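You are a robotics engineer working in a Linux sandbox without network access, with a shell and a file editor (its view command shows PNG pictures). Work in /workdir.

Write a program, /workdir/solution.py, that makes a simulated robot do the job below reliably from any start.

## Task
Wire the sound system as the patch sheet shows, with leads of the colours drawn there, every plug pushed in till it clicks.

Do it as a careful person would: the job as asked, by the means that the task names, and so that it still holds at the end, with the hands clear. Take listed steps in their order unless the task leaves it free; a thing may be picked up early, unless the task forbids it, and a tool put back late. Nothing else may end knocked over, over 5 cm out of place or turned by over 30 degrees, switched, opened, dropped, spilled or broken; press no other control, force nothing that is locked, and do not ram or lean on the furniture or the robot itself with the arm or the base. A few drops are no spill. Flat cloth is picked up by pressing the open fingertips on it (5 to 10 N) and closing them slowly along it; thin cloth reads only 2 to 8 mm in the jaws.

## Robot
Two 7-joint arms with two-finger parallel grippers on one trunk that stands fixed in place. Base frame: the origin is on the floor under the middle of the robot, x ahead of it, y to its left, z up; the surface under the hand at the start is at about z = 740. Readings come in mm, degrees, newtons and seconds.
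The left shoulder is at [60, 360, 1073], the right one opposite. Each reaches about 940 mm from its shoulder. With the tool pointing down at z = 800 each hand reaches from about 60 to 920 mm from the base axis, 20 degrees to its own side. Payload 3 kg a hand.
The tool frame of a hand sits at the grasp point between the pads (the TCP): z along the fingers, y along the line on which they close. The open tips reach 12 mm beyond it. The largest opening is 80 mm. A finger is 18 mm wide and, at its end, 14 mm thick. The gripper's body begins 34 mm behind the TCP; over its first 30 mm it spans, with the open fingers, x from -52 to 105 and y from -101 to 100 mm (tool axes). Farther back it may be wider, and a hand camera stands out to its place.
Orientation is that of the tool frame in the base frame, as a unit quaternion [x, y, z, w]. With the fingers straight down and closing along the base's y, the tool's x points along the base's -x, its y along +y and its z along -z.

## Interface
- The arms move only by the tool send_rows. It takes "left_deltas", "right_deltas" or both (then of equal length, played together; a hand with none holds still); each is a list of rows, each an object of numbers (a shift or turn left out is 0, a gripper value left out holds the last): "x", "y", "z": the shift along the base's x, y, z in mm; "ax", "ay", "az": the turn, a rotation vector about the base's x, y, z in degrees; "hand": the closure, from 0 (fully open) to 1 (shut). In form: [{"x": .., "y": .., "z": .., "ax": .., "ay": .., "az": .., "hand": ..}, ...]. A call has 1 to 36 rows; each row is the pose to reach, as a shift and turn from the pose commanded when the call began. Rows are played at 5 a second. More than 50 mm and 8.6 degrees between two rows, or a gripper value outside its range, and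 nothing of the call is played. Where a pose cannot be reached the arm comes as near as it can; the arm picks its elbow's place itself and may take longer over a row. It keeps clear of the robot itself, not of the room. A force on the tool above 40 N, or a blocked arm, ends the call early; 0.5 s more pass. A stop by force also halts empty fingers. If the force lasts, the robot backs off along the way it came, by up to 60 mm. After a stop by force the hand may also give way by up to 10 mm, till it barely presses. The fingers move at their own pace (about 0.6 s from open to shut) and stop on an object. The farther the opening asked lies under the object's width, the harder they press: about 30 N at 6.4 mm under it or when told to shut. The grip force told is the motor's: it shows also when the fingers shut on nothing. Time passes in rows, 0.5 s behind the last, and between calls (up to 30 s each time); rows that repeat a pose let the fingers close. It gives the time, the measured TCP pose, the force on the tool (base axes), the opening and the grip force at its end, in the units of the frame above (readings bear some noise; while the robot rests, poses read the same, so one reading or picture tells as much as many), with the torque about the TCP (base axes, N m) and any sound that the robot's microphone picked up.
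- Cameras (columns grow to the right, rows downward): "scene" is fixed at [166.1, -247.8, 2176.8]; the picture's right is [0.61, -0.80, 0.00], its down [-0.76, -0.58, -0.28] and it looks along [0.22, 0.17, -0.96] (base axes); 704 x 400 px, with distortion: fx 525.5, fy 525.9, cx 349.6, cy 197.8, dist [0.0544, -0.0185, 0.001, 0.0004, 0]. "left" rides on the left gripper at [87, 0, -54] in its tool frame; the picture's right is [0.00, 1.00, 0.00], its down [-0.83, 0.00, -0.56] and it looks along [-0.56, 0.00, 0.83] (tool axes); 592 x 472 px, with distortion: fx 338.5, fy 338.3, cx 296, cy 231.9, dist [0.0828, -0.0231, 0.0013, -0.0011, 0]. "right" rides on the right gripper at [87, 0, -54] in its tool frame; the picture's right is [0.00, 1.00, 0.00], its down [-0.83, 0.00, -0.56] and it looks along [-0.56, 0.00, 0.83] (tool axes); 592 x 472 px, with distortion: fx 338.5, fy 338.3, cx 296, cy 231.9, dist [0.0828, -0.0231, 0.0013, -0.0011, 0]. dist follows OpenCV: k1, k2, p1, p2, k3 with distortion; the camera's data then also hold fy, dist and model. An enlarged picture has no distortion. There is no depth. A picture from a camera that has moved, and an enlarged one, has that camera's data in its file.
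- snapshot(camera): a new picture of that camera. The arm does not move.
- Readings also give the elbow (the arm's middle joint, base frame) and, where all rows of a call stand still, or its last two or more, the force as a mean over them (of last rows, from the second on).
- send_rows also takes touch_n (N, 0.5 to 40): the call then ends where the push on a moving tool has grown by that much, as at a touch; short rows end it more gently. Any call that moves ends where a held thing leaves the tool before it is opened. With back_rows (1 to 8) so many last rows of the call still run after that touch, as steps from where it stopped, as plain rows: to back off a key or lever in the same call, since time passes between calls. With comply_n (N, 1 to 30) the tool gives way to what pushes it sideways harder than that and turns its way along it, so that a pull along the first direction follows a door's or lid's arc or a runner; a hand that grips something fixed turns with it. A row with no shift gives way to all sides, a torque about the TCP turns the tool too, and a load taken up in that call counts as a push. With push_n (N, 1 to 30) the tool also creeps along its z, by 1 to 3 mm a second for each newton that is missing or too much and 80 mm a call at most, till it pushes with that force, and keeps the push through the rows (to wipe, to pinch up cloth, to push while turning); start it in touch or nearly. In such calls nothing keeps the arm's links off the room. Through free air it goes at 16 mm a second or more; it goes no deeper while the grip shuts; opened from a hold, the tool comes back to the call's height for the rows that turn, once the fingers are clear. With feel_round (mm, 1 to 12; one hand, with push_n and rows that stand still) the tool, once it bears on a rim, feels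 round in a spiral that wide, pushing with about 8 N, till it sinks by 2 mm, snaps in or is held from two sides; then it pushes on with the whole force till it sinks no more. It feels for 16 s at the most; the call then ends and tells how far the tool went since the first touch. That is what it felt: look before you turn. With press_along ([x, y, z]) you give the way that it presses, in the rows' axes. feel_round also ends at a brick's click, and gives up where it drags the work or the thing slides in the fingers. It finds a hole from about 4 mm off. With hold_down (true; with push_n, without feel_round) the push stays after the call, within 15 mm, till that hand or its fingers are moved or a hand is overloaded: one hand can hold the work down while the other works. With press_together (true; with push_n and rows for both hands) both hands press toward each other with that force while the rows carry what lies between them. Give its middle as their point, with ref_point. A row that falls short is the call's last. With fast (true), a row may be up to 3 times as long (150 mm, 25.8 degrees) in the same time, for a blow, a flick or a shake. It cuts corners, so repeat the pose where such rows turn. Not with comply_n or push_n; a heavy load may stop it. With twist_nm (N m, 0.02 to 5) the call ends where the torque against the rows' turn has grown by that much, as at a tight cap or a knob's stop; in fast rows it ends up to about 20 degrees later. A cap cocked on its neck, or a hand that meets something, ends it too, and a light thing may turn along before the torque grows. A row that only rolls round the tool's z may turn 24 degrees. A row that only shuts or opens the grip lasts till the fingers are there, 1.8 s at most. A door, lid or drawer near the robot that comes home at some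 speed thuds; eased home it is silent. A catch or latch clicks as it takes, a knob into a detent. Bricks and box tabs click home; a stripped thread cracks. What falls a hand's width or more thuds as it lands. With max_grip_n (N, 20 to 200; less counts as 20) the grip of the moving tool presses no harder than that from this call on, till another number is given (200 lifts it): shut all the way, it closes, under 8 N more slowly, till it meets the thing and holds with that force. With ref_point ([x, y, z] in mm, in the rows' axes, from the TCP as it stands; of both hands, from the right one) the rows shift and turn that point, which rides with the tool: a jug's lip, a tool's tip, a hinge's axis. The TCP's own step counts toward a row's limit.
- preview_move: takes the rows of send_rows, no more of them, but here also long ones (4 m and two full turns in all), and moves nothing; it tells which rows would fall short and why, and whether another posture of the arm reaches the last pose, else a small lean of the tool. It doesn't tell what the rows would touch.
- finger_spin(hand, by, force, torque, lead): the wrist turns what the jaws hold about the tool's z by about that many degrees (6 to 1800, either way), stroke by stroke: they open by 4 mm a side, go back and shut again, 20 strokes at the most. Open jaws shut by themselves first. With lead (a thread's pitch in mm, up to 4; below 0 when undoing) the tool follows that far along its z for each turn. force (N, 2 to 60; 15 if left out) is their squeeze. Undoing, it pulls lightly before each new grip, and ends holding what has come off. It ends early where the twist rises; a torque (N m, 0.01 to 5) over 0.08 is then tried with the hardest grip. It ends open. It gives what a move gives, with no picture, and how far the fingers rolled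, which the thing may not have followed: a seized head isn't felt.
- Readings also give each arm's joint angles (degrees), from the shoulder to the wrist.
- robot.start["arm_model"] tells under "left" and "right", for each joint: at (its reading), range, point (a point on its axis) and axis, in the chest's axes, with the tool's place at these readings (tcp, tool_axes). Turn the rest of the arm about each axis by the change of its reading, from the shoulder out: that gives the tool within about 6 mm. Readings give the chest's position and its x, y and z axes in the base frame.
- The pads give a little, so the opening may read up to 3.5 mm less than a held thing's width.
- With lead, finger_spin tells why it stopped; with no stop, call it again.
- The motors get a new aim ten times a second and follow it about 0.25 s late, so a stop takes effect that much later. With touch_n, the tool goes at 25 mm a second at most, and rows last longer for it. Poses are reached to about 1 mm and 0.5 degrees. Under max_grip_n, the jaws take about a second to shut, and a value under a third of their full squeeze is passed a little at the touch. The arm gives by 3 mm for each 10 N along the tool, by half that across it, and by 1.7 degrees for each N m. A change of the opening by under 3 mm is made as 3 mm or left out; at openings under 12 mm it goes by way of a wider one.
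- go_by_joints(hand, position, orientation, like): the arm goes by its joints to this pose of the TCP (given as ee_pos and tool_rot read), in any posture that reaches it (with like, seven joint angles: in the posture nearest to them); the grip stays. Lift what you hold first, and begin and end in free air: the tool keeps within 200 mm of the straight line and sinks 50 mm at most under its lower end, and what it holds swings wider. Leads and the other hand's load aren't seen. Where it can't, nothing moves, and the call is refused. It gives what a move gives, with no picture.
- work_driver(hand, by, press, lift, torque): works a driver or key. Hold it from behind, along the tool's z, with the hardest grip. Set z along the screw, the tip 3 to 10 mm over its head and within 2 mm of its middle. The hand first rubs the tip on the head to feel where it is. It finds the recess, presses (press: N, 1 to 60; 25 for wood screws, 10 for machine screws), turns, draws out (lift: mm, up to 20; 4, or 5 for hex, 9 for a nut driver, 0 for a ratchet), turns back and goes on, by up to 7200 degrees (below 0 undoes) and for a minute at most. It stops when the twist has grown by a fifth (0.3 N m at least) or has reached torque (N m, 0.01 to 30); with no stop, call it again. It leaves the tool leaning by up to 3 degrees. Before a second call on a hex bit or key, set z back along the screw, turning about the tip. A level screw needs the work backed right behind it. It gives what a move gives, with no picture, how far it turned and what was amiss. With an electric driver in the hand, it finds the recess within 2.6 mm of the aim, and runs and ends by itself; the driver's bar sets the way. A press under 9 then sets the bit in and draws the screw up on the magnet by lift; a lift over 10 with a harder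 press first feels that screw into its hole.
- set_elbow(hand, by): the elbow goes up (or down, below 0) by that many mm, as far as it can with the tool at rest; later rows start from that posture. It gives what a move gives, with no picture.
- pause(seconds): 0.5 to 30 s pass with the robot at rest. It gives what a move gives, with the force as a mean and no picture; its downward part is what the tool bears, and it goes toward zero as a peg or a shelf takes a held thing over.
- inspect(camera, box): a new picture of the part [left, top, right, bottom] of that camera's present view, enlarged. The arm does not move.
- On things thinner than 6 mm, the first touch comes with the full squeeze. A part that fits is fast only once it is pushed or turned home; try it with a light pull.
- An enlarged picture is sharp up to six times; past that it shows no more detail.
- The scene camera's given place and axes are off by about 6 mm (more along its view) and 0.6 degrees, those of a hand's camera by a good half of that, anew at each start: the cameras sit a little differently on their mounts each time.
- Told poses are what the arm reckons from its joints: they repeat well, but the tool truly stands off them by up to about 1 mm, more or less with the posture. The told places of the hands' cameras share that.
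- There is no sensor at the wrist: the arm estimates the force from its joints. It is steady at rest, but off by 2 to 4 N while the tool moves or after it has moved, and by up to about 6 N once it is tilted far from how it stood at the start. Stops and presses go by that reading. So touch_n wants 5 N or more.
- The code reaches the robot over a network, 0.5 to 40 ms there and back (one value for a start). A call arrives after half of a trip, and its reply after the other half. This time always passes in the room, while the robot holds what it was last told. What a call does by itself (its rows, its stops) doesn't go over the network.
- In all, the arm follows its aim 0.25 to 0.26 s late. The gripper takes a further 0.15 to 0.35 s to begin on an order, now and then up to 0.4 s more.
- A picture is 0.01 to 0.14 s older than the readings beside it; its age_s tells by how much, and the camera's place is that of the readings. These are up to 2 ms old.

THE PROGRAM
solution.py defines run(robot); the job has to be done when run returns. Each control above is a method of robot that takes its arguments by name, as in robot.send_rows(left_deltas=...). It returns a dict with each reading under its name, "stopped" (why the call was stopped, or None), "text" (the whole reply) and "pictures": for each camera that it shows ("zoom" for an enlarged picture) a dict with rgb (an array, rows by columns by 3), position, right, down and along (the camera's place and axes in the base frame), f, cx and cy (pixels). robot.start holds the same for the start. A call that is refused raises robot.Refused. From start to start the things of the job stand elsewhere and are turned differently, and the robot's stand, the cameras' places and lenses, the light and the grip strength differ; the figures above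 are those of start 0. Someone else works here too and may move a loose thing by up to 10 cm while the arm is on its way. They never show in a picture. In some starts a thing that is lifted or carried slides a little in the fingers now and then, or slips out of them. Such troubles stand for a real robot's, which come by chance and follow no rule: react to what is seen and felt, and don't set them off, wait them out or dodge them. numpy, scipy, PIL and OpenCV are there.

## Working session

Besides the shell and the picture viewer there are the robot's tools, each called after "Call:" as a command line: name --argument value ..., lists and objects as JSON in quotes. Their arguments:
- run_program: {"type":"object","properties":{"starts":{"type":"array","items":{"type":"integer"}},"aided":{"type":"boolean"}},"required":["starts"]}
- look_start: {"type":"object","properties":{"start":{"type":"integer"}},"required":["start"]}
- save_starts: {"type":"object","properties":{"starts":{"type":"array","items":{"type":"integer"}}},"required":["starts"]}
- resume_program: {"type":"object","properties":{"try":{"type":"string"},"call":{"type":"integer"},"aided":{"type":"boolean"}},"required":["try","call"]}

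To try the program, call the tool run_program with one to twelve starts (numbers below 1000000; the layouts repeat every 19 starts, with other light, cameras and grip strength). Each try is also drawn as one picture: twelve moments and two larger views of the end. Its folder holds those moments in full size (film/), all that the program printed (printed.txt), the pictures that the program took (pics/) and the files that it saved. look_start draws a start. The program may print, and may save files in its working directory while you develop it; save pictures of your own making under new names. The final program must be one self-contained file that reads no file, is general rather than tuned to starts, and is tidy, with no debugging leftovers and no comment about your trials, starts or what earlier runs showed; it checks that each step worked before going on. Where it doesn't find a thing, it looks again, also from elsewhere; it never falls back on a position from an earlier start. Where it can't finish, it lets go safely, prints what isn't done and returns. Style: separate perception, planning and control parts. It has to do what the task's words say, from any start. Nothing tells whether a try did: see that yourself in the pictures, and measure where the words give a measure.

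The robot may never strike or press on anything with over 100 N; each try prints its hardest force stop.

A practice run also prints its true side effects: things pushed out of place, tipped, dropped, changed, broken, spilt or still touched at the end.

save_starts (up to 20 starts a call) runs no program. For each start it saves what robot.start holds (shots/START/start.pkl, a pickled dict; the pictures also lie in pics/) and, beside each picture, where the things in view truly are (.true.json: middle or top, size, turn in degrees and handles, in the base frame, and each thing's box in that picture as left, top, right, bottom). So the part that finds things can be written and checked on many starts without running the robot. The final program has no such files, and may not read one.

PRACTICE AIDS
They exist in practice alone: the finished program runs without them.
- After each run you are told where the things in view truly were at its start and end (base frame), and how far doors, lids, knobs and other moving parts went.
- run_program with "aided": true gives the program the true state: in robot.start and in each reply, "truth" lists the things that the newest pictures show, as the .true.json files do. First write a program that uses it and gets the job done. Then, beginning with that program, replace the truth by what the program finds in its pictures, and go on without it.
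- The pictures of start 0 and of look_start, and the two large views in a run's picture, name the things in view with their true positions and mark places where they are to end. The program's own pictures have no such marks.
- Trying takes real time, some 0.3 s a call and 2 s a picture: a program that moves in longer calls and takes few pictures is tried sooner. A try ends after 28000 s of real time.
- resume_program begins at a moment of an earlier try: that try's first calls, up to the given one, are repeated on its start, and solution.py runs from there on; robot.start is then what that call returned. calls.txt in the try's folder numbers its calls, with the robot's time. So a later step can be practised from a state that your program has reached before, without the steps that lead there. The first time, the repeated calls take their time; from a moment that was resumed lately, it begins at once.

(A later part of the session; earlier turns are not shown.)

```bash
cd /workdir && cat src/z_job.py
```

```text
# ----------------------------------------------------------------------------------------------
# Control: the job
# ----------------------------------------------------------------------------------------------

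CLEAR_Z = TABLE_Z + UNIT_HEIGHT + 45.0
CARRY_Z = TABLE_Z + SOCKET_HEIGHT + 36.0
PIN_LENGTH = TIP_AT - SHOULDER_AT
BARREL_WIDTHS = 11.0, 18.5    # what the fingers read when they hold a barrel


class Job:
    """Wires the units, one plug at a time, and decides each step from a new look."""
    ROUNDS = 1
    STEPS = 16                # for each colour in a round
    SOCKET_VIEWS = (((170, 0, 10, 260), (-330, 0, 10, 260)),        # left of the middle, yaw, tilt, distance
                    ((170, -35, 20, 200), (-300, 35, 20, 200)),
                    ((170, 30, -5, 220), (-300, -30, -5, 220)),
                    ((-60, -15, 10, 240), (-440, 15, 5, 200)),
                    ((300, -15, 5, 200), (-80, 15, 10, 240)))

    def __init__(self, robot):
        self.arms = Arms(robot)
        self.reach = Reach(robot.start)
        self.rng = np.random.default_rng(0)
        self.row = self.sheet = self.units = None
        self.plugged = {}         # (unit, socket): colour
        self.last_seen = {}       # colour: loose plugs
        self.bias = {hand: np.zeros(3) for hand in HANDS}       # where its plugs went home, from where they were aimed
        self.working = None       # the hand that is out over the table

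    # Looking

    def rest_pose(self, hand):
        side = 1.0 if hand == "left" else -1.0
        return Pose(self.reach.shoulders[hand] + [400.0, 150.0 * side, 0.0], tool_rotation(0.0, 0.0))

    def take_turn(self, hand):
        """Sends the other hand out of the way."""
        for other in HANDS:
            if other != hand and self.working in (other, None):
                self.arms.rise(other, CLEAR_Z + 60)
                self.arms.move(other, self.rest_pose(other), opening=FULL_OPENING)
        self.working = hand

    def look_from(self, pose, hand=None):
        if hand is None:
            easy = self.working and self.reach.strain(self.working, pose) < 0.9
            hand = self.working if easy else self.reach.best_hand(pose)
        self.take_turn(hand)
        self.arms.move(hand, pose, opening=FULL_OPENING, rest=1)
        if self.arms.opening(hand) < FULL_OPENING - 3:
            self.arms.move(hand, opening=FULL_OPENING)
        if pose.position[2] > TABLE_Z + 280:
            self.arms.unwind(hand)
        return self.arms.look(hand)

    def look_with_both(self, poses):
        self.working = None
        self.arms.follow({hand: [pose] for hand, pose in zip(HANDS, poses)}, opening=FULL_OPENING, rest=1)
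        return [self.arms.look(hand) for hand in HANDS]

    def socket_place(self, label):
        return self.units[label[0]].socket(label[1])

    def find_row(self):
        for ahead, left in ((560, 80), (620, 180), (520, -20)):
            self.row = find_row(self.look_with_both(
                [viewing_pose(np.array([ahead, left + side, TABLE_Z]), 0, -22, 430) for side in (210, -210)]))
            if self.row:
                return True
        return False

    def read_sheet(self):
        for left, tilt, distance in ((-110, 25, 470), (-20, 20, 500), (-190, 28, 450), (-110, 15, 520)):
            view = self.look_from(viewing_pose(self.row.point(left, -200, 150), self.row.yaw, tilt, distance))
            box = sheet_box(view)
            readings = [read_sheet(view), box and read_sheet(self.arms.look(self.working, box))]
            print('sheet', box, readings)  #D
            self.sheet = readings[1] or readings[0]
            if self.sheet:
                return True
        return False

    def find_sockets(self):
        """Finds every socket and, from the same pictures, how the cameras sit on the hands."""
        sightings = []
        for shift in (0, 50, -50):
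            for places in self.SOCKET_VIEWS:
                views = self.look_with_both([
                    viewing_pose(self.row.point(left + shift, 0, SOCKET_HEIGHT), self.row.yaw + yaw, tilt, distance)
                    for left, yaw, tilt, distance in places])
                sightings += [(hand, view, *ring) for hand, view in zip(HANDS, views)
                              for ring in find_rings(view, self.row, TABLE_Z + SOCKET_HEIGHT)]
            labels = sightings and group_sockets(np.array([s[3] for s in sightings]), self.row, self.sheet.counts)
            if labels:
                mounts, units, misfit = adjust([sightings[k] + (label,) for k, label in labels.items()],
                                               self.sheet.counts, self.row)
                print('adjust', len(sightings), len(labels), misfit, mounts, *units, sep='\n  ')  #D
                if misfit < 1.0:
                    self.arms.mount, self.units = mounts, units
                    widest = max(units, key=lambda box: box.count)
                    self.row = widest.front()
                    return True
        return False

    def locate(self, label, hand=None):
        """Measures a socket anew, since the units are loose. Returns whether it was seen, and so is empty."""
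        number, index = label
        for yaw, tilt, distance, before in ((0, 8, 215, 0), (25, 8, 215, 0), (-25, 8, 215, 0), (0, 0, 330, 50)):
            box = self.units[number]
            view = self.look_from(viewing_pose(box.socket(index) - before * heading(box.yaw), box.yaw + yaw, tilt,
                                               distance), hand)
            depths = range(-20, 121, 10) if before else range(-20, 21, 10)
            places = [place for _, place in find_rings(view, box.front(), box.middle[2], depths)]
            free = [k for k in range(box.count) if (number, k) not in self.plugged or k == index]
            moved, seen = refit_unit(box, places, free)
            print('locate', label, sorted(seen), (moved.socket(index) - box.socket(index)).round(1), round(moved.yaw, 1))  #D
            if seen:
                self.units[number] = moved
            if index in seen:
                return True
        return False

    def scan(self, colour, count, begun):
        """Finds the count unfinished leads of a colour; begun are the sockets that hold one end of such a lead.

        Gives the leads, and for those sockets their leads with the loose plug first.
        """
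        before = self.last_seen.get(colour, [])
        sockets = begun if before else [end for link in self.open_links(colour) for end in link.ends]
        marks = [self.row.left(place) for place in [plug.position for plug in before] + list(map(self.socket_place, sockets))]
        middle, best = (min(marks) + max(marks)) / 2, (-np.inf, [], {})
        for shift, back in ((0, 150), (-110, 200), (110, 200), (-260, 170), (260, 170)):
            view = self.look_from(viewing_pose(self.row.point(middle + shift, back), self.row.yaw, -25, 420))
            table = map_table(view, self.sheet.hues, self.units, self.row.point(middle + shift, 220, LYING_HEIGHT),
                              (480, 800), 1.0)
            seated = {label: table.as_seen(seated_plug(self.units[label[0]], label[1], colour))
                      for label, tint in self.plugged.items() if tint == colour}
            loose = [plug for plug in table.find_plugs(colour) if not any(map(plug.overlaps, seated.values()))]
            anchors = {label: seated[label] for label in begun}
            certainty, leads = sort_out(table, list(anchors.values()), loose[:2 * count + 1], count, before)
            DBG.scan(self, view, colour, begun, list(anchors.values()) + loose, leads, certainty)  #D
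            if certainty > best[0]:
                best = certainty, leads, anchors
            if certainty > 5.0:
                break
        _, leads, anchors = best
        self.last_seen[colour] = [plug for lead in leads for plug in lead.plugs if plug not in anchors.values()]
        return leads, {label: lead.reversed() if lead.plugs[0] is anchor else lead
                       for label, anchor in anchors.items() for lead in leads if anchor in lead.plugs}

    def survey(self, lead, hand):
        """Three nearer looks at the lead's first plug and what is round it."""
        plug = lead.plugs[0]
        target = plug.point(-35)
        sides = [[viewing_pose(target, self.row.yaw + side * yaw, tilt, 320)
                  for yaw, tilt in ((45, 0), (60, 0), (75, 0), (60, -10), (75, -12))] for side in (1, -1)]
        poses = [self.reach.first_within(hand, poses) for poses in sides] + [viewing_pose(target, self.row.yaw, -29, 320)]
        views = [self.look_from(pose, hand) for pose in poses]
        DBG.close(self, views, lead)  #D
        relief = Relief([map_table(view, self.sheet.hues, self.units, plug.point(-55), (400, 400), 1.0) for view in views])
        return Surroundings(relief, lead, self.row, self.units, self.plugged)

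    def measure_seats(self, labels):
        """How far the plugs in these sockets stand out from home; None for those that don't show."""
        gaps = {}
        for number, box in enumerate(self.units):
            indices = [index for owner, index in labels if owner == number]
            if indices:
                target = np.mean([box.socket(index) for index in indices], 0) - 30 * heading(box.yaw)
                view = self.look_from(viewing_pose(target, box.yaw, -24, 290))
                DBG.save('seat', dict(DBG.state(self, view), number=number, indices=indices))  #D
                gaps.update({(number, index): standing_out(view, self.sheet.hues, box, index, self.plugged[number, index])
                             for index in indices})
        gaps and print('SEATS', gaps)  #D
        return gaps

    # Handling

    def take(self, hand, grasp, widths):
        """Goes down, closes the fingers and tells whether they hold something of such a width."""
        self.take_turn(hand)
        pose = grasp.pose()
        self.arms.move(hand, pose.shifted(grasp.gate + (CLEAR_Z - pose.position[2]) * UP),
                       opening=0.0 if grasp.hover else grasp.opening, rest=1)
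        if (self.slide_in(hand, grasp) and self.arms.come_down(hand, pose, grasp.opening)
                and widths[0] < self.arms.grip(hand) < widths[1]):
            return True
        print('MISSED', self.arms.opening(hand), (self.arms.pose(hand).position - pose.position).round(1))  #D
        self.arms.rise(hand, CLEAR_Z, grasp.opening)
        return False

    def slide_in(self, hand, grasp):
        """Comes in by the grasp's gate, if it has one, and opens the fingers. Returns whether the way was free."""
        if not grasp.hover:
            return True
        over = grasp.pose().shifted((TABLE_Z + grasp.hover + FINGERTIP - grasp.position[2]) * UP)
        return (self.arms.come_down(hand, over.shifted(grasp.gate)) and self.arms.move(hand, over, stride=5.0, touch_n=12.0)
                and self.arms.move(hand, opening=grasp.opening))

    def fetch(self, near, anchor):
        """Draws a plug that can't be taken where it lies into the open, by its cord. Returns whether there was a way."""
        plan = near.fetch_plan(self.reach, anchor, self.rng)
        print('FETCH', plan and (plan[0], 'to', plan[1].position.round(), 'lift', round(plan[2]), 'cost', round(near.cost)))  #D
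        if plan is None:
            return False
        grasp, goal, lift = plan
        hand = self.reach.best_hand(grasp.pose(), goal)
        if self.take(hand, grasp, (1.5, 7.5)):
            way = [Pose(np.r_[pose.position[:2], TABLE_Z + lift + FINGERTIP], pose.rotation) for pose in (grasp.pose(), goal)]
            if self.arms.move(hand, *way, stride=5.0, touch_n=12.0):
                self.arms.come_down(hand, goal)
            self.arms.rise(hand, CLEAR_Z, grasp.opening + 4)
        return True

    def holds_barrel(self, hand):
        return BARREL_WIDTHS[0] < self.arms.opening(hand) < BARREL_WIDTHS[1]

    def home_pose(self, hand, label, grasp):
        """Where the hand is once the plug that it holds is home."""
        box = self.units[label[0]]
        height = grasp.position[2] - TABLE_Z - BARREL_RADIUS
        position = box.socket(label[1]) - (SHOULDER_AT - grasp.along) * heading(box.yaw) + height * UP
        return Pose(position + self.bias[hand], tool_rotation(box.yaw, grasp.tilt))

    def carry(self, hand, grasp, home, way):
        """Lifts the plug over the others and brings it before its socket. Returns whether it got there."""
        free = grasp.pose().shifted(grasp.gate + 4 * UP)
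        if grasp.gate.any():
            self.arms.move(hand, grasp.pose().shifted(4 * UP), free, stride=5.0, touch_n=12.0)
        back = max(TIP_AT + 26 - self.row.before(free.position), 0.0)
        lifted = free.shifted((CARRY_Z - free.position[2]) * UP - back * way)
        above = home.shifted((CARRY_Z - home.position[2]) * UP - (PIN_LENGTH + 22) * way)
        return (self.holds_barrel(hand)
                and self.arms.move(hand, free.shifted(2 * UP - min(back, 6) * way), lifted, above, stride=30.0)
                and self.holds_barrel(hand)
                and self.arms.move(hand, home.shifted(-(PIN_LENGTH + 5) * way), stride=15.0, rest=1)
                and self.holds_barrel(hand))

    def find_hole(self, hand, home, way):
        """Feels for the hole and pushes. Tells whether the plug may be in, and whether it clicked."""
        def gap():
            return (home.position - self.arms.pose(hand).position) @ way

        for radius in (4.0, 9.0):
            if self.arms.press(hand, way, 25.0, feel_round=radius):
                miss = self.arms.pose(hand).position - home.position
                self.bias[hand] = np.clip(self.bias[hand] + 0.5 * np.clip(miss - (miss @ way) * way, -2, 2), -2.5, 2.5)
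                return True, True
            clicked = gap() < PIN_LENGTH - 7 and self.work_home(hand, way)
            if clicked or gap() < 5 or not self.holds_barrel(hand):
                return True, clicked
            self.draw_back(hand, way, PIN_LENGTH + 5 - gap())
            self.arms.move(hand, home.shifted(-(PIN_LENGTH + 5) * way))
        return False, False

    def draw_back(self, hand, way, length):
        self.arms.move(hand, Pose(self.arms.pose(hand).position - length * way, self.arms.aim[hand].rotation), stride=4.0)

    def work_home(self, hand, way):
        """Pushes a plug whose pin is in, with a growing sway that frees it where it jams, till it clicks."""
        return any(self.holds_barrel(hand) and self.arms.press(hand, way, 24.0, sway) for sway in (1.5, 2.5, 3.5))

    def let_go(self, hand, way):
        """Leaves a plug in its socket."""
        self.arms.move(hand, self.arms.pose(hand), opening=25.0)
        self.arms.move(hand, self.arms.aim[hand].shifted(25 * UP - 3 * way))
        self.arms.rise(hand, CLEAR_Z)

    def lay_down(self, hand, grasp, way):
        """Lays the plug down at the grasp's gate, or as far behind it as leaves room before the units."""
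        self.draw_back(hand, way, 15.0)
        self.arms.rise(hand, CARRY_Z)
        place = Pose(np.r_[(grasp.position + grasp.gate)[:2], BARREL_GRIP_Z + 1], grasp.pose().rotation)
        place = place.shifted(-max(125 - self.row.before(place.position), 0.0) * way)
        self.arms.move(hand, place.shifted((CARRY_Z - place.position[2]) * UP), stride=30.0)
        self.arms.come_down(hand, place)
        self.arms.rise(hand, CLEAR_Z, grasp.opening)

    def plug_in(self, hand, grasp, label, colour):
        if not self.locate(label, hand) or not self.take(hand, grasp, BARREL_WIDTHS):
            return
        grasp.position = np.r_[grasp.position[:2], self.arms.pose(hand).position[2]]
        home, way = self.home_pose(hand, label, grasp), heading(self.units[label[0]].yaw)
        inside = clicked = False
        if self.carry(hand, grasp, home, way):
            DBG.held(self, hand, grasp, label)  #D
            inside, clicked = self.find_hole(hand, home, way)
        print('PUSH', label, inside, clicked, (self.arms.pose(hand).position - home.position).round(1), self.bias[hand])  #D
        if inside:
            self.plugged[label] = colour
            self.let_go(hand, way)
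            if not clicked:
                self.check_seats([label])
        elif self.holds_barrel(hand):
            self.lay_down(hand, grasp, way)
        else:
            self.arms.rise(hand, CLEAR_Z)

    def reseat(self, label, gap, give_up):
        """Takes a plug that is in a socket by its barrel and pushes it home; failing that, draws it out."""
        way = heading(self.units[label[0]].yaw)
        grasp = Grasp(BARREL_GRIP_Z * UP, self.units[label[0]].yaw, 12.0, 25.0, -5.0)
        hand = self.reach.best_hand(self.home_pose(HANDS[0], label, grasp))
        grasp.position = self.home_pose(hand, label, grasp).position - gap * (way + 0.1 * UP)
        if self.take(hand, grasp, BARREL_WIDTHS):
            clicked = not give_up and (self.arms.press(hand, way, 24.0) or self.work_home(hand, way))
            gap -= (self.arms.pose(hand).position - grasp.position) @ way
            print('RESEAT', label, gap, give_up, clicked, (self.arms.pose(hand).position - grasp.position).round(1))  #D
            if clicked or (gap < 6 and not give_up):
                self.let_go(hand, way)
            else:
                self.draw_back(hand, way, PIN_LENGTH + 8 - gap)
                if self.holds_barrel(hand):
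                    del self.plugged[label]
                    self.lay_down(hand, grasp, way)
                else:
                    self.let_go(hand, way)

    def check_seats(self, labels):
        """Sees to the plugs that stand out and frees the sockets that have lost theirs. Gives those still amiss."""
        for attempt in range(4):
            gaps = self.measure_seats(labels)
            labels = [label for label, gap in gaps.items() if gap is None or gap > 3.5]
            for label in labels:
                if gaps[label] is None and self.locate(label):
                    del self.plugged[label]
                elif gaps[label] is not None and attempt < 3:
                    self.reseat(label, gaps[label], gaps[label] > 15)
            labels = [label for label in labels if label in self.plugged]
        return labels

    # The order of the work

    def open_links(self, colour):
        return [link for link in self.sheet.links
                if link.colour == colour and not all(end in self.plugged for end in link.ends)]

    def choices(self, colour, stuck):
        """Looks at the leads of a colour. Gives the plugs that may come next, each as its lead, socket and anchor."""
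        links = self.open_links(colour)
        missing = {end: other for link in links for end, other in (link.ends, link.ends[::-1]) if end in self.plugged}
        leads, begun = self.scan(colour, len(links), list(missing))
        if missing:
            return [(lead, missing[end], self.socket_place(end) - 70 * heading(self.row.yaw)) for end, lead in begun.items()]
        links = [link for link in self.sheet.links if link.colour == colour]
        places = {end: self.socket_place(end) for link in links for end in link.ends}
        places.update({label: self.socket_place(label) for label in self.plugged})
        options = first_plugs(leads, links, places, self.plugged, self.row)
        return [(lead, label, None) for cost, lead, label in options if stuck > 2 or cost < options[0][0] + 1.5]

    def step(self, colour, stuck):
        """Takes a plug a step nearer to its socket. The longer the work has been stuck, the less choosy this is."""
        blocked = []
        for lead, label, anchor in self.choices(colour, stuck):
            plug, partner = lead.plugs
            if stuck <= 2 and any(partner is other for other, _, _ in blocked):
                continue
            guess = Grasp(np.r_[plug.position[:2], BARREL_GRIP_Z], plug.yaw, 12.0, 0.0)
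            hand = self.reach.best_hand(guess.pose(), self.home_pose(HANDS[0], label, guess))
            print('STEP', colour, label, hand, plug.position.round(), round(plug.yaw), round(self.reach.strain(hand, guess.pose(), self.home_pose(hand, label, guess)), 2), 'stuck', stuck)  #D
            near = self.survey(lead, hand)
            grasp, area = near.barrel_grasp(
                lambda grasp: self.reach.strain(hand, grasp.pose(), self.home_pose(hand, label, grasp)) < 1.05)
            print('GRASP', area, near.lies_flat, (near.plug.position - plug.position).round(1), round(near.plug.yaw - plug.yaw), round(near.plug.score, 2), grasp and round(wrap(grasp.yaw - near.plug.yaw)), grasp)  #D
            if area <= 8.0 + 30.0 * max(stuck - 1, 0):
                return self.plug_in(hand, grasp, label, colour)
            blocked.append((plug, near, anchor))
        any(self.fetch(near, anchor) for _, near, anchor in blocked)

    def wire(self, colour):
        """Wires the leads of a colour. A lead whose second plug can't be had is drawn out and begun anew."""
        stuck = 0
        for _ in range(self.STEPS):
            if not self.open_links(colour):
                break
            count = len(self.plugged)
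            self.step(colour, stuck)
            stuck = 0 if len(self.plugged) > count else stuck + 1
            if stuck % 3 == 2:
                self.check_seats([label for label, tint in self.plugged.items() if tint == colour])
            begun = [end for link in self.open_links(colour) for end in link.ends if end in self.plugged]
            if stuck >= 6 and begun:
                self.reseat(begun[0], 0.0, True)
                stuck = 0

    def span(self, colour):
        return max(np.linalg.norm(np.subtract(*map(self.socket_place, link.ends)))
                   for link in self.sheet.links if link.colour == colour)

    def run(self):
        """Gives a list of what isn't done."""
        if not self.find_row():
            return ["the units were not found; nothing is wired"]
        if not self.read_sheet():
            return ["the patch sheet could not be read; nothing is wired"]
        if not self.find_sockets():
            return ["the sockets were not found; nothing is wired"]
        for _ in range(self.ROUNDS):
            for colour in sorted(range(len(self.sheet.hues)), key=self.span):
                self.wire(colour)
            unsure = self.check_seats(list(self.plugged))
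            empty = [end for link in self.sheet.links for end in link.ends if end not in self.plugged]
            if not empty:
                break
        DBG.end(self)  #D
        return [f"socket {index + 1} of unit {number + 1} {fault}"
                for labels, fault in ((empty, "has no plug"), (unsure, "may not have its plug home"))
                for number, index in labels]

    def stand_clear(self):
        for hand in HANDS:
            self.arms.rise(hand, CLEAR_Z + 60, max(self.arms.opening(hand), 25.0))
        self.arms.follow({hand: [self.rest_pose(hand)] for hand in HANDS}, opening=FULL_OPENING)


def run(robot):
    job = Job(robot)
    try:
        undone = job.run()
    except robot.Refused as refusal:
        undone = [f"the robot refused a call: {refusal}"]
    job.stand_clear()
    print("Not done: " + "; ".join(undone) if undone else "All leads are wired.")
    DBG.finish()  #D
```

```bash
cd /workdir && cat src/a_base.py src/y_arm.py
```

```text
"""Wires the sound system as its patch sheet shows.

Perception reads the sheet and finds the sockets, the plugs and the cords with the hand cameras.
Planning picks the next plug and a grasp that meets nothing else. Control picks the plug up, pushes
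it in till it clicks and checks each step. Lengths are in mm and angles in degrees, in the base
frame unless said otherwise.
"""
import contextlib
import itertools
from dataclasses import dataclass, field

import cv2
import numpy as np
from scipy import ndimage, optimize
from scipy.spatial import cKDTree
from scipy.spatial.transform import Rotation

HANDS = ("left", "right")
UP = np.array([0.0, 0.0, 1.0])
TABLE_Z = 740.0
CAMERA_IN_TOOL = np.array([87.0, 0.0, -54.0])
CAMERA_LEAN = 34.0            # between the hand camera's line of sight and the fingers
FINGER_DEPTH = 100.0          # how far the fingertips are before that camera
FULL_OPENING = 80.0

UNIT_HEIGHT = 87.0
SOCKET_HEIGHT = 46.0
SOCKET_PITCH = 45.0
UNIT_MARGIN = 34.0            # from a unit's outer socket to its side

BARREL_RADIUS = 8.0
BARREL_HALF = 15.0            # places on a plug are counted from the barrel's middle, toward the tip
SHOULDER_AT = 19.0
TIP_AT = 49.0
BOOT_END_AT = -25.0
PIN_RADIUS = 3.2
CORD_RADIUS = 2.5
CORD_LENGTH = 418.0
LYING_HEIGHT = 6.5            # at which plugs and cords on the table are mapped


# ----------------------------------------------------------------------------------------------
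# Geometry
# ----------------------------------------------------------------------------------------------

def unit(vector):
    vector = np.asarray(vector, float)
    return vector / max(np.linalg.norm(vector), 1e-9)


def heading(yaw):
    """The level direction at this angle from the base's x."""
    return np.array([np.cos(np.radians(yaw)), np.sin(np.radians(yaw)), 0.0])


def yaw_of(vector):
    return float(np.degrees(np.arctan2(vector[1], vector[0])))


def wrap(angle):
    return (angle + 180.0) % 360.0 - 180.0


def grid(along, across):
    return np.stack(np.meshgrid(along, across), -1).reshape(-1, 2)


def local(points, origin, yaw):
    """Level points as (along, across) from a place and heading."""
    offsets = np.asarray(points)[..., :2] - origin[:2]
    return offsets @ heading(yaw)[:2], offsets @ heading(yaw + 90)[:2]


def path_length(path):
    return float(np.linalg.norm(np.diff(path, axis=0), axis=1).sum())


def resampled(path, spacing):
    lengths = np.r_[0, np.cumsum(np.linalg.norm(np.diff(path, axis=0), axis=1))]
    return np.stack([np.interp(np.arange(0, lengths[-1] + 1e-6, spacing), lengths, column) for column in path.T], -1)


def beside(path, offsets):
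    """For each point of a path, the points that lie so far to its left."""
    normals = np.gradient(path, axis=0)
    normals[:, :2], normals[:, 2:] = normals[:, 1::-1] * [-1, 1], 0
    return path[:, None] + offsets[:, None] * (normals / np.linalg.norm(normals + 1e-9, axis=1, keepdims=True))[:, None]


def turning(path):
    """By how much a path turns to the left in all."""
    steps = np.diff(path, axis=0)
    angles = np.unwrap(np.arctan2(steps[:, 1], steps[:, 0]))
    return float(np.degrees(angles[-1] - angles[0]))


def tool_rotation(yaw, tilt):
    """Fingers down and leaning by tilt toward the heading yaw, with the camera behind them."""
    return Rotation.from_euler("ZY", [yaw, 180.0 - tilt], degrees=True)


@dataclass
class Pose:
    position: np.ndarray
    rotation: Rotation

    def shifted(self, shift):
        return Pose(self.position + shift, self.rotation)

    def to_base(self, points):
        return self.position + self.rotation.apply(np.array(points, float))

    def to_tool(self, points):
        return self.rotation.inv().apply(np.asarray(points, float) - self.position)


def viewing_pose(target, yaw, tilt, distance):
    """The tool pose whose camera has the target in the middle of its picture."""
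    rotation = tool_rotation(yaw, tilt)
    lean = np.radians(tilt + CAMERA_LEAN)
    sight = np.sin(lean) * heading(yaw) - np.cos(lean) * UP
    return Pose(target - distance * sight - rotation.apply(CAMERA_IN_TOOL), rotation)


@dataclass
class Row:
    """The line on the table along which the units' fronts stand."""
    origin: np.ndarray
    yaw: float

    def point(self, left, before=0.0, up=0.0):
        return self.origin + left * heading(self.yaw + 90) - before * heading(self.yaw) + up * UP

    def left(self, points):
        return (np.asarray(points)[..., :2] - self.origin[:2]) @ heading(self.yaw + 90)[:2]

    def before(self, points):
        return (self.origin[:2] - np.asarray(points)[..., :2]) @ heading(self.yaw)[:2]


@dataclass
class Unit:
    """A box with a level row of sockets in its front, counted from the left."""
    middle: np.ndarray        # of the row of sockets
    yaw: float                # the way into them
    count: int
    pitch: float

    def socket(self, index):
        return self.middle + ((self.count - 1) / 2 - index) * self.pitch * heading(self.yaw + 90)

    def front(self):
        return Row(np.r_[self.middle[:2], TABLE_Z], self.yaw)

    def half_width(self):
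        return (self.count - 1) / 2 * self.pitch + UNIT_MARGIN


# ----------------------------------------------------------------------------------------------
# Perception: cameras
# ----------------------------------------------------------------------------------------------

class View:
    """A picture with its camera model; mount corrects the camera's told place (shift, turn)."""

    def __init__(self, picture, mount=None):
        self.picture = picture
        self.rgb = np.ascontiguousarray(picture["rgb"], dtype=np.uint8)
        u, _, vt = np.linalg.svd(np.array([picture[k] for k in ("right", "down", "along")], float))
        self.told_axes = u @ vt
        self.told_position = np.array(picture["position"], float)
        self.matrix = np.array([[picture["f"], 0, picture["cx"]],
                                [0, picture.get("fy", picture["f"]), picture["cy"]], [0, 0, 1.0]])
        self.distortion = np.array(picture.get("dist", np.zeros(5)), float)
        self.set_mount(np.zeros(6) if mount is None else mount)

    def set_mount(self, mount):
        self.position = self.told_position + mount[:3] @ self.told_axes
        self.axes = Rotation.from_rotvec(mount[3:], degrees=True).as_matrix() @ self.told_axes

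    def project(self, points):
        """Pixels of the points; those far out of sight get a place outside the picture."""
        local = (np.asarray(points, float) - self.position) @ self.axes.T
        depth = np.maximum(local[..., 2], 1e-3)
        x, y = (np.clip(local[..., k] / depth, -1.3, 1.3) for k in (0, 1))
        k1, k2, p1, p2, k3 = self.distortion
        r2 = x * x + y * y
        gain = 1 + r2 * (k1 + r2 * (k2 + r2 * k3))
        bent = (x * gain + 2 * p1 * x * y + p2 * (r2 + 2 * x * x),
                y * gain + 2 * p2 * x * y + p1 * (r2 + 2 * y * y))
        return np.stack([self.matrix[k, k] * bent[k] + self.matrix[k, 2] for k in (0, 1)], -1)

    def rays(self, pixels):
        flat = cv2.undistortPoints(np.array(pixels, float).reshape(-1, 1, 2), self.matrix, self.distortion)
        return np.c_[flat[:, 0], np.ones(len(flat))] @ self.axes

    def on_plane(self, pixels, point, normal):
        rays = self.rays(pixels)
        return self.position + rays * (((point - self.position) @ normal) / (rays @ normal))[:, None]

    def at_height(self, points, z):
        """Slides points along their lines of sight to the height z."""
        rays = np.asarray(points, float) - self.position
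        return self.position + rays * ((z - self.position[2]) / rays[..., 2])[..., None]

    def flatten(self, corner, down, across, shape):
        """The picture as it lies on a plane, and which of its cells the camera sees."""
        rows, columns = np.indices(shape)
        points = corner + rows[..., None] * down + columns[..., None] * across
        pixels = self.project(points).astype(np.float32)
        image = cv2.remap(self.rgb, pixels[..., 0], pixels[..., 1], cv2.INTER_LINEAR)
        height, width = self.rgb.shape[:2]
        seen = ((pixels >= 1) & (pixels <= [width - 2, height - 2])).all(-1)
        return image, seen & ~self.behind_fingers(points)

    def behind_fingers(self, points):
        """Whether the wide open fingers may hide the points."""
        local = (points - self.position) @ self.told_axes.T
        shift = (self.position - self.told_position) @ self.told_axes.T
        x, y = ((local[..., k] / local[..., 2] * (FINGER_DEPTH - shift[2]) + shift[k]) / FINGER_DEPTH for k in (0, 1))
        return (np.abs(x) > 0.31) & (y > 0.255 + np.maximum(0.0, 0.62 * (np.abs(x) - 0.62)))

    def box_around(self, points):
        pixels = self.project(points)
        height, width = self.rgb.shape[:2]
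        low = np.clip(np.floor(pixels.min(0)), 0, [width - 20, height - 20])
        high = np.clip(np.ceil(pixels.max(0)), low + 20, [width, height])
        return [int(v) for v in (*low, *high)]


def hsv(rgb):
    """Hue in degrees, saturation and value of a picture that runs from 0 to about 1."""
    return cv2.split(cv2.cvtColor(np.asarray(rgb, np.float32), cv2.COLOR_RGB2HSV))


def balanced(rgb, where):
    """The picture scaled so that the pale surface that fills most of where comes out white."""
    pixels = rgb[where].astype(np.float32)
    pixels = pixels[pixels.sum(1) >= np.percentile(pixels.sum(1), 55)] if len(pixels) else np.full((1, 3), 255.0)
    return rgb.astype(np.float32) / np.maximum(np.median(pixels, 0), 20).astype(np.float32)


def blue_mask(image):
    hue, saturation, value = hsv(cv2.GaussianBlur(image, (0, 0), 1.0))
    return (np.abs(wrap(hue - 224)) < 16) & (saturation > 0.52) & (value > 0.3)


def sample(image, rows, columns):
    """The picture's values between its pixels."""
    shape = np.shape(rows)
    places = [np.asarray(a, np.float32).reshape(-1, shape[-1]) for a in (columns, rows)]
    return cv2.remap(image, *places, cv2.INTER_LINEAR).reshape(shape + image.shape[2:])


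# ----------------------------------------------------------------------------------------------
# Control: the arms
# ----------------------------------------------------------------------------------------------

class Arms:
    """Moves the hands along straight lines and keeps the newest readings."""
    MAX_ROWS = 36
    GIVE = 0.37               # of the arm, in mm for each newton
    EASY_POSTURE = [10.0, 0.0, 0.0, 130.0, 0.0, 70.0, 15.0]

    def __init__(self, robot):
        self.robot = robot
        self.reading = robot.start
        self.aim = {hand: self.pose(hand) for hand in HANDS}
        self.mount = {hand: np.zeros(6) for hand in HANDS}

    def pose(self, hand):
        return Pose(np.array(self.reading[hand + "_ee_pos"], float),
                    Rotation.from_quat(self.reading[hand + "_tool_rot"]))

    def opening(self, hand):
        return self.reading[hand + "_gripper_width"]

    def look(self, hand, box=None):
        if box is None:
            reply = self.robot.snapshot(camera=hand)
            self.truth = reply.get("truth")  #D
            return View(reply["pictures"][hand], self.mount[hand])
        return View(self.robot.inspect(camera=hand, box=box)["pictures"]["zoom"], self.mount[hand])

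    def _steps(self, hand, poses, stride):
        steps, last = [], self.aim[hand]
        for pose in poses:
            shift = pose.position - last.position
            turn = (pose.rotation * last.rotation.inv()).as_rotvec()
            count = int(np.ceil(max(np.linalg.norm(shift) / stride, np.degrees(np.linalg.norm(turn)) / 8.0, 1)))
            steps += [Pose(last.position + shift * k / count, Rotation.from_rotvec(turn * k / count) * last.rotation)
                      for k in range(1, count + 1)]
            last = pose
        return steps

    def _rows(self, hand, steps, opening):
        rows = []
        for step in steps:
            shift = step.position - self.aim[hand].position
            turn = (step.rotation * self.aim[hand].rotation.inv()).as_rotvec(degrees=True)
            rows.append({k: float(v) for k, v in zip(("x", "y", "z", "ax", "ay", "az"), (*shift, *turn))})
            if opening is not None:
                rows[-1]["hand"] = float(np.clip(1 - opening / FULL_OPENING, 0, 1))
        return rows

    def follow(self, paths, opening=None, stride=46.0, rest=0, **options):
        """Takes each named hand through its poses. Returns whether nothing stopped them."""
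        steps = {hand: self._steps(hand, poses, stride) for hand, poses in paths.items()}
        count = max(map(len, steps.values())) + rest
        steps = {hand: path + path[-1:] * (count - len(path)) for hand, path in steps.items()}
        for first in range(0, count, self.MAX_ROWS):
            parts = {hand: path[first:first + self.MAX_ROWS] for hand, path in steps.items()}
            rows = {hand + "_deltas": self._rows(hand, part, opening) for hand, part in parts.items()}
            self.reading = self.robot.send_rows(**rows, **options)
            DBG.move(self, parts, options)  #D
            for hand, part in parts.items():
                self._update_aim(hand, part[-1], self.reading["stopped"] or "push_n" in options)
            if self.reading["stopped"]:
                return False
        return True

    def _update_aim(self, hand, asked, changed):
        """Keeps track of the commanded pose, from which rows count. Under load the hand stands off it."""
        reached, force = self.pose(hand), np.array(self.reading[hand + "_force"], float)
        load = np.linalg.norm(force)
        if changed or np.linalg.norm(reached.position - asked.position) > 1.5 + 1.6 * self.GIVE * load:
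            asked = reached.shifted(-self.GIVE * force * (load > 6.0))
        self.aim[hand] = asked

    def move(self, hand, *poses, **options):
        return self.follow({hand: poses or [self.aim[hand]]}, **options)

    def unwind(self, hand):
        """Turns the first and third joints back once they have drifted apart. The hand must be in free air."""
        angles, aim = self.reading[hand + "_joint angles"], self.aim[hand]
        if abs(angles[0] - angles[2]) > 60:
            with contextlib.suppress(self.robot.Refused):
                self.reading = self.robot.go_by_joints(hand=hand, position=aim.position.tolist(),
                                                       orientation=aim.rotation.as_quat().tolist(), like=self.EASY_POSTURE)
                self._update_aim(hand, aim, False)
            print('UNWIND', hand, angles, self.reading[hand + "_joint angles"], self.reading["t"], (self.pose(hand).position - aim.position).round(1))  #D

    def press(self, hand, way, force, sway=0.0, **options):
        """Presses along a level direction, circling by sway meanwhile. Returns whether something clicked."""
        here = self.aim[hand]
        ring = [here.shifted(sway * (np.cos(angle) * UP + np.sin(angle) * np.cross(UP, way)))
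                for angle in np.linspace(0, 2 * np.pi, 9) if sway]
        self.move(hand, *ring, here, rest=3, push_n=force, press_along=[float(v) for v in way], **options)
        return any(word in str(self.reading.get("heard")) for word in ("snap", "click"))

    def come_down(self, hand, pose, opening=None):
        """Lowers the hand to a pose, gently at the end. Returns whether it got there."""
        height = self.aim[hand].position[2] - pose.position[2]
        if height < 50 or self.move(hand, pose.shifted(50 * UP), opening=opening):
            self.move(hand, *(pose.shifted(rest * UP) for rest in (4.0, 2.0, 1.0, 0.0)), opening=opening, stride=5.0,
                      touch_n=9.0)
        return self.pose(hand).position[2] - pose.position[2] < 3.0

    def grip(self, hand):
        self.move(hand, opening=0.0)
        return self.opening(hand)

    def rise(self, hand, z, opening=None):
        """Opens the fingers as far as asked and goes straight up."""
        if opening is not None:
            self.move(hand, opening=opening)
        here = self.aim[hand]
        self.move(hand, here.shifted(max(z - here.position[2], 0.0) * UP))
```

```bash
cd /workdir && cat src/e_plan.py src/dbg.py
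```

```text
# ----------------------------------------------------------------------------------------------
# Planning
# ----------------------------------------------------------------------------------------------

BARREL_GRIP_Z = TABLE_Z + 14.5
CORD_GRIP_Z = TABLE_Z + 13.6
CORD_OPENING = 14.0
FINGER_THICKNESS = 14.0
FINGERTIP = 13.0              # below the TCP


@dataclass
class Grasp:
    """Where the hand takes hold; along is that place on the plug, or on the cord behind it.

    Under raised cords the shut fingers come down at a gate, a shift from there, and slide in at
    the height hover, which pushes the cords aside.
    """
    position: np.ndarray
    yaw: float
    tilt: float
    opening: float
    along: float = 0.0
    hover: float = 0.0
    gate: np.ndarray = field(default_factory=lambda: np.zeros(3))

    def pose(self):
        return Pose(self.position, tool_rotation(self.yaw, self.tilt))


class Reach:
    """Which poses the arms reach with ease."""

    def __init__(self, start):
        self.chest, axes = np.array(start["chest position"]), np.array(start["chest axes"])
        self.shoulders = {hand: self.chest + np.array(start["arm_model"][hand]["point"][1]) @ axes for hand in HANDS}

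    def strain(self, hand, *poses):
        """0 in the middle of the arm's range and 1 at its end, for the worst of the poses."""
        strains = []
        for pose in poses:
            axis = pose.rotation.apply(UP)
            arm = pose.position - 207.0 * axis - self.shoulders[hand]
            stretch = np.linalg.norm(arm - 88.0 * unit(arm - (arm @ axis) * axis))
            twist = wrap(yaw_of(-pose.rotation.apply([1.0, 0, 0])) - yaw_of(arm) - 20.0)
            across = (pose.position - self.shoulders[hand]) @ unit(self.chest - self.shoulders[hand])
            strains += [abs(stretch - 465.0) / 235.0, abs(twist) / 125.0, (across - 260.0) / 350.0]
        return max(strains)

    def best_hand(self, *poses):
        return min(HANDS, key=lambda hand: self.strain(hand, *poses))

    def reaches(self, *poses):
        return self.strain(self.best_hand(*poses), *poses) < 1.0

    def first_within(self, hand, poses):
        """The first of the poses that the hand reaches, or else the easiest."""
        return min(poses, key=lambda pose: max(self.strain(hand, pose), 1.0))


def hand_underside(opening):
    """Points on the lower faces of the gripper's body, its camera and its fingers, in the tool frame."""
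    inner = opening / 2
    faces = [(-30, 30, 0, 50, -34), (-22, 22, 50, 102, -34), (-52, -25, 0, 16, -44), (70, 105, 0, 22, -43),
             (-9, 9, inner, inner + FINGER_THICKNESS, 12), (-11, 11, inner, inner + 26, -15)]
    points = np.concatenate([np.insert(grid(np.linspace(x0, x1, 7), np.r_[np.arange(y0, y1, 5.0), y1]), 2, z, axis=1)
                             for x0, x1, y0, y1, z in faces])
    return np.r_[points, points * [1, -1, 1]]


def meets_units(pose, opening, units, plugged):
    """Whether the hand, come down from above, would meet a unit or a plug that is in."""
    points = pose.to_base(hand_underside(opening))
    for number, box in enumerate(units):
        left, before, height = box.front().left(points), box.front().before(points), points[:, 2] - box.middle[2]
        if np.any((before < 4) & (np.abs(left) < box.half_width() + 4) & (points[:, 2] < TABLE_Z + UNIT_HEIGHT + 3)):
            return True
        for index in (index for owner, index in plugged if owner == number):
            aside = np.abs(left - box.front().left(box.socket(index)))
            for length, half_width, top in ((35.5, 10, 9), (46, 6, 3), (62, 5, -8)):
                if np.any((before < length) & (aside < half_width) & (height < top)):
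                    return True
    return False


class Surroundings:
    """One plug, its cord and what else may be in the way of the fingers there."""

    def __init__(self, relief, lead, row, units, plugged):
        self.row, self.units, self.plugged = row, units, plugged
        table, self.plug = relief.lying(), lead.plugs[0]
        plugs = [plug for colour in range(len(table.tints)) for plug in table.find_plugs(colour)]
        same = [plug for plug in plugs if plug.colour == self.plug.colour
                and np.linalg.norm(plug.position - self.plug.position) < 14]
        self.lies_flat, self.plug = bool(same), (same + [self.plug])[0]
        self.cord, self.plain = relief.course(lead)
        bare = grid(np.r_[BOOT_END_AT:-BARREL_HALF, BARREL_HALF:TIP_AT], np.arange(-3.0, 3.1))
        others = np.concatenate([relief.others(self.plug, self.cord)] + [
            plug.point(*bare.T) - TABLE_Z * UP for plug in plugs if plug is not self.plug])
        own = beside(resampled(self.cord, 1.0), np.arange(-2.0, 2.1))
        self.points = np.r_[others, own.reshape(-1, 3)]         # one for each square mm
        self.along = np.r_[np.full(len(others), -np.inf), BOOT_END_AT - np.arange(len(own)).repeat(5)]

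    def _areas(self, grasp, among, box, shifts=np.zeros((1, 2))):
        """The area of these points in a box (back, ahead, half width) round the grasp, for each shift of it."""
        tips = grasp.position[2] - TABLE_Z - FINGERTIP
        among = among & (np.abs(self.along - grasp.along) > 80) & (self.points[:, 2] > tips - 5.5)
        along, across = local(self.points[among], grasp.position, grasp.yaw)
        near = np.hypot(along, across) < np.abs(box).sum() + np.linalg.norm(shifts, axis=1).max()
        along, across = along[near] - shifts[:, :1], across[near] - shifts[:, 1:]
        return ((along > box[0]) & (along < box[1]) & (np.abs(across) < box[2])).sum(1)

    def _under_fingers(self, grasp, among):
        return self._areas(grasp, among, (-12, 13, grasp.opening / 2 + FINGER_THICKNESS + 2.5))[0]

    def _find_gate(self, grasp, hover, length):
        """Gives the grasp a way in and out if it needs one; length is how far the load sticks out ahead.

        Returns the area of what is still in the way.
        """
        height = self.points[:, 2]
        stuck = (height < hover + 3) | (self.row.before(self.points) < 60)
        everything, load = np.full(len(height), True), (0, length, 9)
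        blocked = self._under_fingers(grasp, stuck)
        pushed = self._under_fingers(grasp, ~stuck) + self._areas(grasp, everything, load)[0]
        if pushed < 5:
            return blocked
        shifts = grid(np.arange(-96.0, 31.0, 6.0), np.arange(-60.0, 61.0, 6.0))
        raised = height > hover - 6
        covering = everything if self._areas(grasp, ~raised, load)[0] > 5 else raised
        left = self._areas(grasp, raised, (-14, 15, 18), shifts) + self._areas(grasp, covering, (0, length + 3, 11), shifts)
        for k in np.argsort(left + 0.3 * np.linalg.norm(shifts, axis=1))[:25]:
            gate = shifts[k, 0] * heading(grasp.yaw) + shifts[k, 1] * heading(grasp.yaw + 90)
            if (self.row.before(grasp.position + gate + length * heading(grasp.yaw)) > 12
                    and not meets_units(grasp.pose().shifted(gate + 4 * UP), 16.0, self.units, self.plugged)):
                grasp.gate, grasp.hover = gate, hover
                return blocked + left[k]
        return blocked + pushed

    def barrel_grasp(self, reaches):
        """The best grasp of the barrel and the area of what is in its way, or (None, inf).

        The fingers may stand askew, since they turn the plug into line as they close.
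        """
        options, height = [], self.points[:, 2]
        for along, tilt, skew, opening in itertools.product((-2, -5, -8, 2), (12, 16), range(-28, 29, 7), (35, 28, 23)):
            grasp = Grasp(np.r_[self.plug.point(along)[:2], BARREL_GRIP_Z], self.plug.yaw + skew, tilt, opening, along)
            fits = opening > 20 + 0.42 * abs(skew) and (abs(skew) < 15 or abs(along) < 3)
            if self.lies_flat and fits and reaches(grasp):
                area = self._under_fingers(grasp, height < 21) + 0.02 * self._under_fingers(grasp, height >= 21)
                options.append((area + (abs(along + 2) + abs(skew) + abs(28 - opening)) / 3 + (tilt - 12) / 2, grasp))
        for _, grasp in sorted(options, key=lambda option: option[0]):
            if not meets_units(grasp.pose(), grasp.opening, self.units, self.plugged):
                return grasp, self._find_gate(grasp, 18.0, TIP_AT - grasp.along + 2)
        return None, np.inf

    def cord_grasps(self, reach):
        """The grasps of the cord, on the table or over it, with nothing else at its height under the fingers."""
        for k in range(3, min(len(self.cord) - 4, 75), 2):
            spot, tangent = self.cord[k], unit(self.cord[k - 3] - self.cord[k + 3])
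            position = np.r_[spot[:2], max(CORD_GRIP_Z, TABLE_Z + spot[2] + 3.0 + 8.0 * (spot[2] < 9))]
            for turn in (0, 180, -25, 25, 155, 205) if self.plain[k - 2:k + 3].all() and abs(tangent[2]) < 0.55 else ():
                grasp = Grasp(position, wrap(yaw_of(tangent) + turn), 4.0, CORD_OPENING + 8 * bool(turn % 180),
                              BOOT_END_AT - 4.0 * k)
                if (reach.reaches(grasp.pose()) and self._under_fingers(grasp, self.points[:, 2] < spot[2] + 11.5) < 6
                        and not meets_units(grasp.pose(), grasp.opening, self.units, self.plugged)):
                    yield grasp
                    break

    def _lift(self, grasp):
        """How high the fingertips may take the cord: over the other cords, unless one of them lies across it."""
        line = np.r_[self.plug.point(np.arange(TIP_AT, BOOT_END_AT, -4.0)) - TABLE_Z * UP + 6 * UP, self.cord]
        line = line[np.abs(TIP_AT - 4.0 * np.arange(len(line)) - grasp.along) < 110]
        others = self.points[np.abs(self.along - grasp.along) > 160]
        gaps, nearest = cKDTree(line[:, :2]).query(others[:, :2])
        covered = np.sum((gaps < 4) & (others[:, 2] > line[nearest, 2] + 3)) > 10
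        return grasp.position[2] - TABLE_Z - FINGERTIP + 9.0 if covered else SOCKET_HEIGHT + 4.0

    def _fetch_costs(self, grasp, goals, lift):
        """For each goal, how badly the plug and its cord would lie and how much the fingers would sweep along."""
        def room(places, among):
            return cKDTree(np.r_[self.points[among, :2], [[-1e4, 0]]]).query(places)[0]

        row, boot, start, length = self.row, self.cord[0, :2], grasp.position[:2], BOOT_END_AT - grasp.along
        far = np.linalg.norm(goals - boot, axis=1, keepdims=True)
        towed = (goals - boot) * np.maximum(1 - (np.linalg.norm(start - boot) + length) / 2 / far, 0)
        stiff = np.clip(1.4 - length / 100, 0, 1)
        boots = boot + stiff * (goals - start) + (1 - stiff) * towed
        pointing = (boots - goals) / np.linalg.norm(boots - goals + 1e-6, axis=1, keepdims=True)
        lead = boots + np.array([74, 50, 30, 15, -30, -60])[:, None, None] * pointing
        staying = self.along < 110 - CORD_LENGTH
        crowding = np.maximum(0, [24, 28, 44, 44, 28, 24] - room(lead, staying).T) @ [0.7, 1, 1, 1, 0.4, 0.3]
        swept = np.maximum(0, 24 - room(np.linspace(start, goals, 9)[2:], staying & (self.points[:, 2] > lift - 4))).sum(0)
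        skew = np.degrees(np.arccos(np.clip(pointing @ heading(row.yaw)[:2], -1, 1)))
        sides = [row.left(box.middle) + side * (box.half_width() + 110) for box in self.units for side in (-1, 1)]
        astray = sum(np.abs(row.left(places) - np.clip(row.left(places), min(sides), max(sides))) for places in (lead[0], goals))
        return (crowding + 1.5 * swept + np.maximum(0, 28 - room(goals, staying)) + 0.4 * np.maximum(0, skew - 40)
                + np.maximum(0, np.abs(row.before(lead[2]) - 180) - 50) + 3.0 * np.maximum(0, row.before(goals) - 320)
                + 2.0 * astray + 0.05 * np.linalg.norm(goals - start, axis=1) + 0.1 * length)

    def fetch_plan(self, reach, anchor, rng):
        """A grasp of the cord, the pose to take it to so that the plug comes to lie free, and the fingertips' height.

        anchor is where the cord's other end is fixed, if it is. Gives None if there is no such grasp.
        """
        shifts = grid(np.arange(-180.0, 61.0, 20.0), np.arange(-180.0, 181.0, 20.0))
        shifts = shifts[np.linalg.norm(shifts, axis=1) > 35] @ [heading(self.row.yaw)[:2], heading(self.row.yaw + 90)[:2]]
        options = []
        for grasp in self.cord_grasps(reach):
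            lift, goals = self._lift(grasp), grasp.position[:2] + shifts
            costs = (self._fetch_costs(grasp, goals, lift) + rng.uniform(0, 3, len(goals)) + rng.uniform(0, 10)
                     + 0.1 * self._under_fingers(grasp, self.points[:, 2] > 0) + grasp.opening)
            if anchor is not None:
                costs[np.linalg.norm(goals - anchor[:2], axis=1) > CORD_LENGTH + grasp.along - 20] = np.inf
            options += [(costs[k], grasp, goals[k], lift) for k in np.argsort(costs)[:4] if np.isfinite(costs[k])]
        for cost, grasp, goal, lift in sorted(options, key=lambda option: option[0]):
            goal = Pose(np.r_[goal, CORD_GRIP_Z + 3], grasp.pose().rotation)
            if (reach.reaches(grasp.pose(), goal) and not meets_units(goal, grasp.opening + 4, self.units, self.plugged)
                    and self._find_gate(grasp, grasp.position[2] - TABLE_Z - 2.5, 0.0) < 6):
                self.cost = cost  #D
                return grasp, goal, lift
        return None


def first_plugs(leads, links, places, plugged, row):
    """By which plug and in which socket a lead may be begun, so that few plugs end up under a cord.

    links are all of one colour. Gives a cost, the lead with that plug first, and the socket; the best come first.
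    """
    def shade(plug, label):
        return max(0.0, 1 - abs(row.left(plug.position) - row.left(places[label])) / SOCKET_PITCH)

    def within(place, among):
        """How far a place lies behind the cord of one of these links, where that has little slack."""
        spans = [np.sort([row.left(places[end]) for end in link.ends]) - row.left(place) for link in among]
        return max([np.clip(min(-low, high) / SOCKET_PITCH, 0, 1) for low, high in spans if high - low > 0.7 * CORD_LENGTH] + [0])

    loose = [plug for lead in leads for plug in lead.plugs]
    wired = [link for link in links if link.ends[0] in plugged]
    hemmed = {plug: within(plug.position, wired) * (row.before(plug.position) < 160) for plug in loose}
    options = {}
    for lead, link, first in itertools.product(leads, [link for link in links if link not in wired], (0, 1)):
        lead = lead if turning(lead.path) > 0 else lead.reversed()
        lead, (near, far) = (lead.reversed(), link.ends[::-1]) if first else (lead, link.ends)
        plug, partner = lead.plugs
        cost = 2 * shade(partner, near) + sum(shade(partner, label) for label in plugged)
        cost += sum(shade(other, link.ends[0]) + shade(other, link.ends[1]) + 2 * within(other.position, [link])
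                    for other in loose if other not in lead.plugs)
        cost += 0.5 * max((shade(plug, label) for label in plugged), default=0.0) + 9.0 * (plug.score == 0)
        cost += 5 * hemmed[plug] * (1 - within(places[near], wired))
        cost += (2 * np.linalg.norm(plug.position - places[near]) + np.linalg.norm(partner.position - places[far])) / 400
        if plug not in options or cost < options[plug][0]:
            options[plug] = cost, lead, near
    return sorted(options.values(), key=lambda option: option[0])


import builtins, pickle, time
_LOG = open('log.txt', 'w') if __name__ != 'lib' else None
def print(*a, **k):
    if _LOG is None: return builtins.print(*a, **k)
    builtins.print(*a, **k, file=_LOG); _LOG.flush()
    if a and isinstance(a[0], str) and a[0].startswith(('Not done', 'All leads', 'SUMMARY')): builtins.print(*a, **k)
np.set_printoptions(precision=2, suppress=True, linewidth=200)


class DBG:
    n = 0
    t0 = time.time()
    @staticmethod
    def move(arms, parts, options):
        st = arms.reading
        for h, part in parts.items():
            e = np.array(st[h + '_ee_pos']) - part[-1].position
            r = (Rotation.from_quat(st[h + '_tool_rot']) * part[-1].rotation.inv()).as_rotvec(degrees=True)
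            ex = [l for l in st['text'].split('\n') if not l.startswith(('left_', 'right_', 'chest', 't:')) and 'joints allow' not in l]
            print(f"   t{st['t']} {h[0]} n{len(part)} {part[-1].position.round(1)} e{e.round(1)} r{r.round(1)} F{st[h+'_force']} w{st[h+'_gripper_width']} j{np.round(st[h+'_joint angles']).astype(int).tolist()}", {k: v for k, v in options.items() if k != 'press_along'} or '', [x[:130] for x in ex] or '')
    @staticmethod
    def save(name, obj):
        DBG.n += 1
        pickle.dump(obj, open(f'd{DBG.n:03d}_{name}.pkl', 'wb'))
        return DBG.n
    @staticmethod
    def state(job, view):
        return dict(picture=view.picture, mount=job.arms.mount[job.working], mounts=job.arms.mount, hand=job.working, plugged=dict(job.plugged), hues=job.sheet.hues,
                    units=[(u.middle, u.yaw, u.count, u.pitch) for u in job.units], row=(job.row.origin, job.row.yaw), t=job.arms.reading['t'],
                    truth=getattr(job.arms, 'truth', None), last_seen={c: [(p.position, p.yaw) for p in l] for c, l in job.last_seen.items()})
    @staticmethod
    def scan(job, view, colour, begun, ends, leads, certainty):
        ix = lambda p: ends.index(p) if p in ends else -1
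        n = DBG.save('scan', dict(DBG.state(job, view), colour=colour, begun=begun, ends=[(p.position, p.yaw, p.score) for p in ends],
                              leads=[([ix(p) for p in l.plugs], l.path, l.cost) for l in leads]))
        print('SCAN', n, colour, begun, [(*p.position[:2].round().astype(int).tolist(), round(p.yaw), round(p.score, 2)) for p in ends],
              '->', [([ix(p) for p in l.plugs], round(float(l.cost), 1), round(path_length(l.path))) for l in leads], round(certainty, 1))
    @staticmethod
    def close(job, views, lead):
        p = lead.plugs[0]
        n = DBG.save('close', dict(DBG.state(job, views[-1]), pictures=[v.picture for v in views], colour=p.colour, plug=(p.position, p.yaw, p.score), path=lead.path, eye=(lead.view.picture, lead.view.position)))
        T = [t for t in (job.arms.truth or []) if t['name'] == 'jack plug']
        print('CLOSE', n, [(t['centre'], t.get('yaw'), t.get('tilt')) for t in T if np.linalg.norm(t['centre'] - p.point(12)) < 25])
    @staticmethod
    def held(job, hand, grasp, label):
        view = job.arms.look(hand)
        pose = job.arms.pose(hand)
        n = DBG.save('held', dict(DBG.state(job, view), label=label, grasp=(grasp.position, grasp.yaw, grasp.tilt, grasp.opening, grasp.along), pose=(pose.position, pose.rotation.as_quat())))
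        T = [t for t in (job.arms.truth or []) if t['name'] == 'jack plug']
        if T:
            u = job.units[label[0]]
            want = pose.position + (12 - grasp.along) * heading(u.yaw) - (grasp.position[2] - TABLE_Z - 8) * UP
            t = min(T, key=lambda t: np.linalg.norm(t['centre'] - want))
            print('HELD', n, (t['centre'] - want).round(1), {k: v for k, v in t.items() if k not in ('centre', 'name', 'box')})
    @staticmethod
    def end(job):
        for left in (120, -200):
            view = job.look_from(viewing_pose(job.row.point(left, 100), job.row.yaw, -20, 380))
            DBG.save('end', DBG.state(job, view))
    @staticmethod
    def finish():
        L = open('log.txt').read()
        print('SUMMARY', {k: L.count(k) for k in ('STEP', 'SCAN', 'FETCH', 'MISSED', 'PUSH', 'snap', 'RESEAT')}, 'real', round(time.time() - DBG.t0))
```

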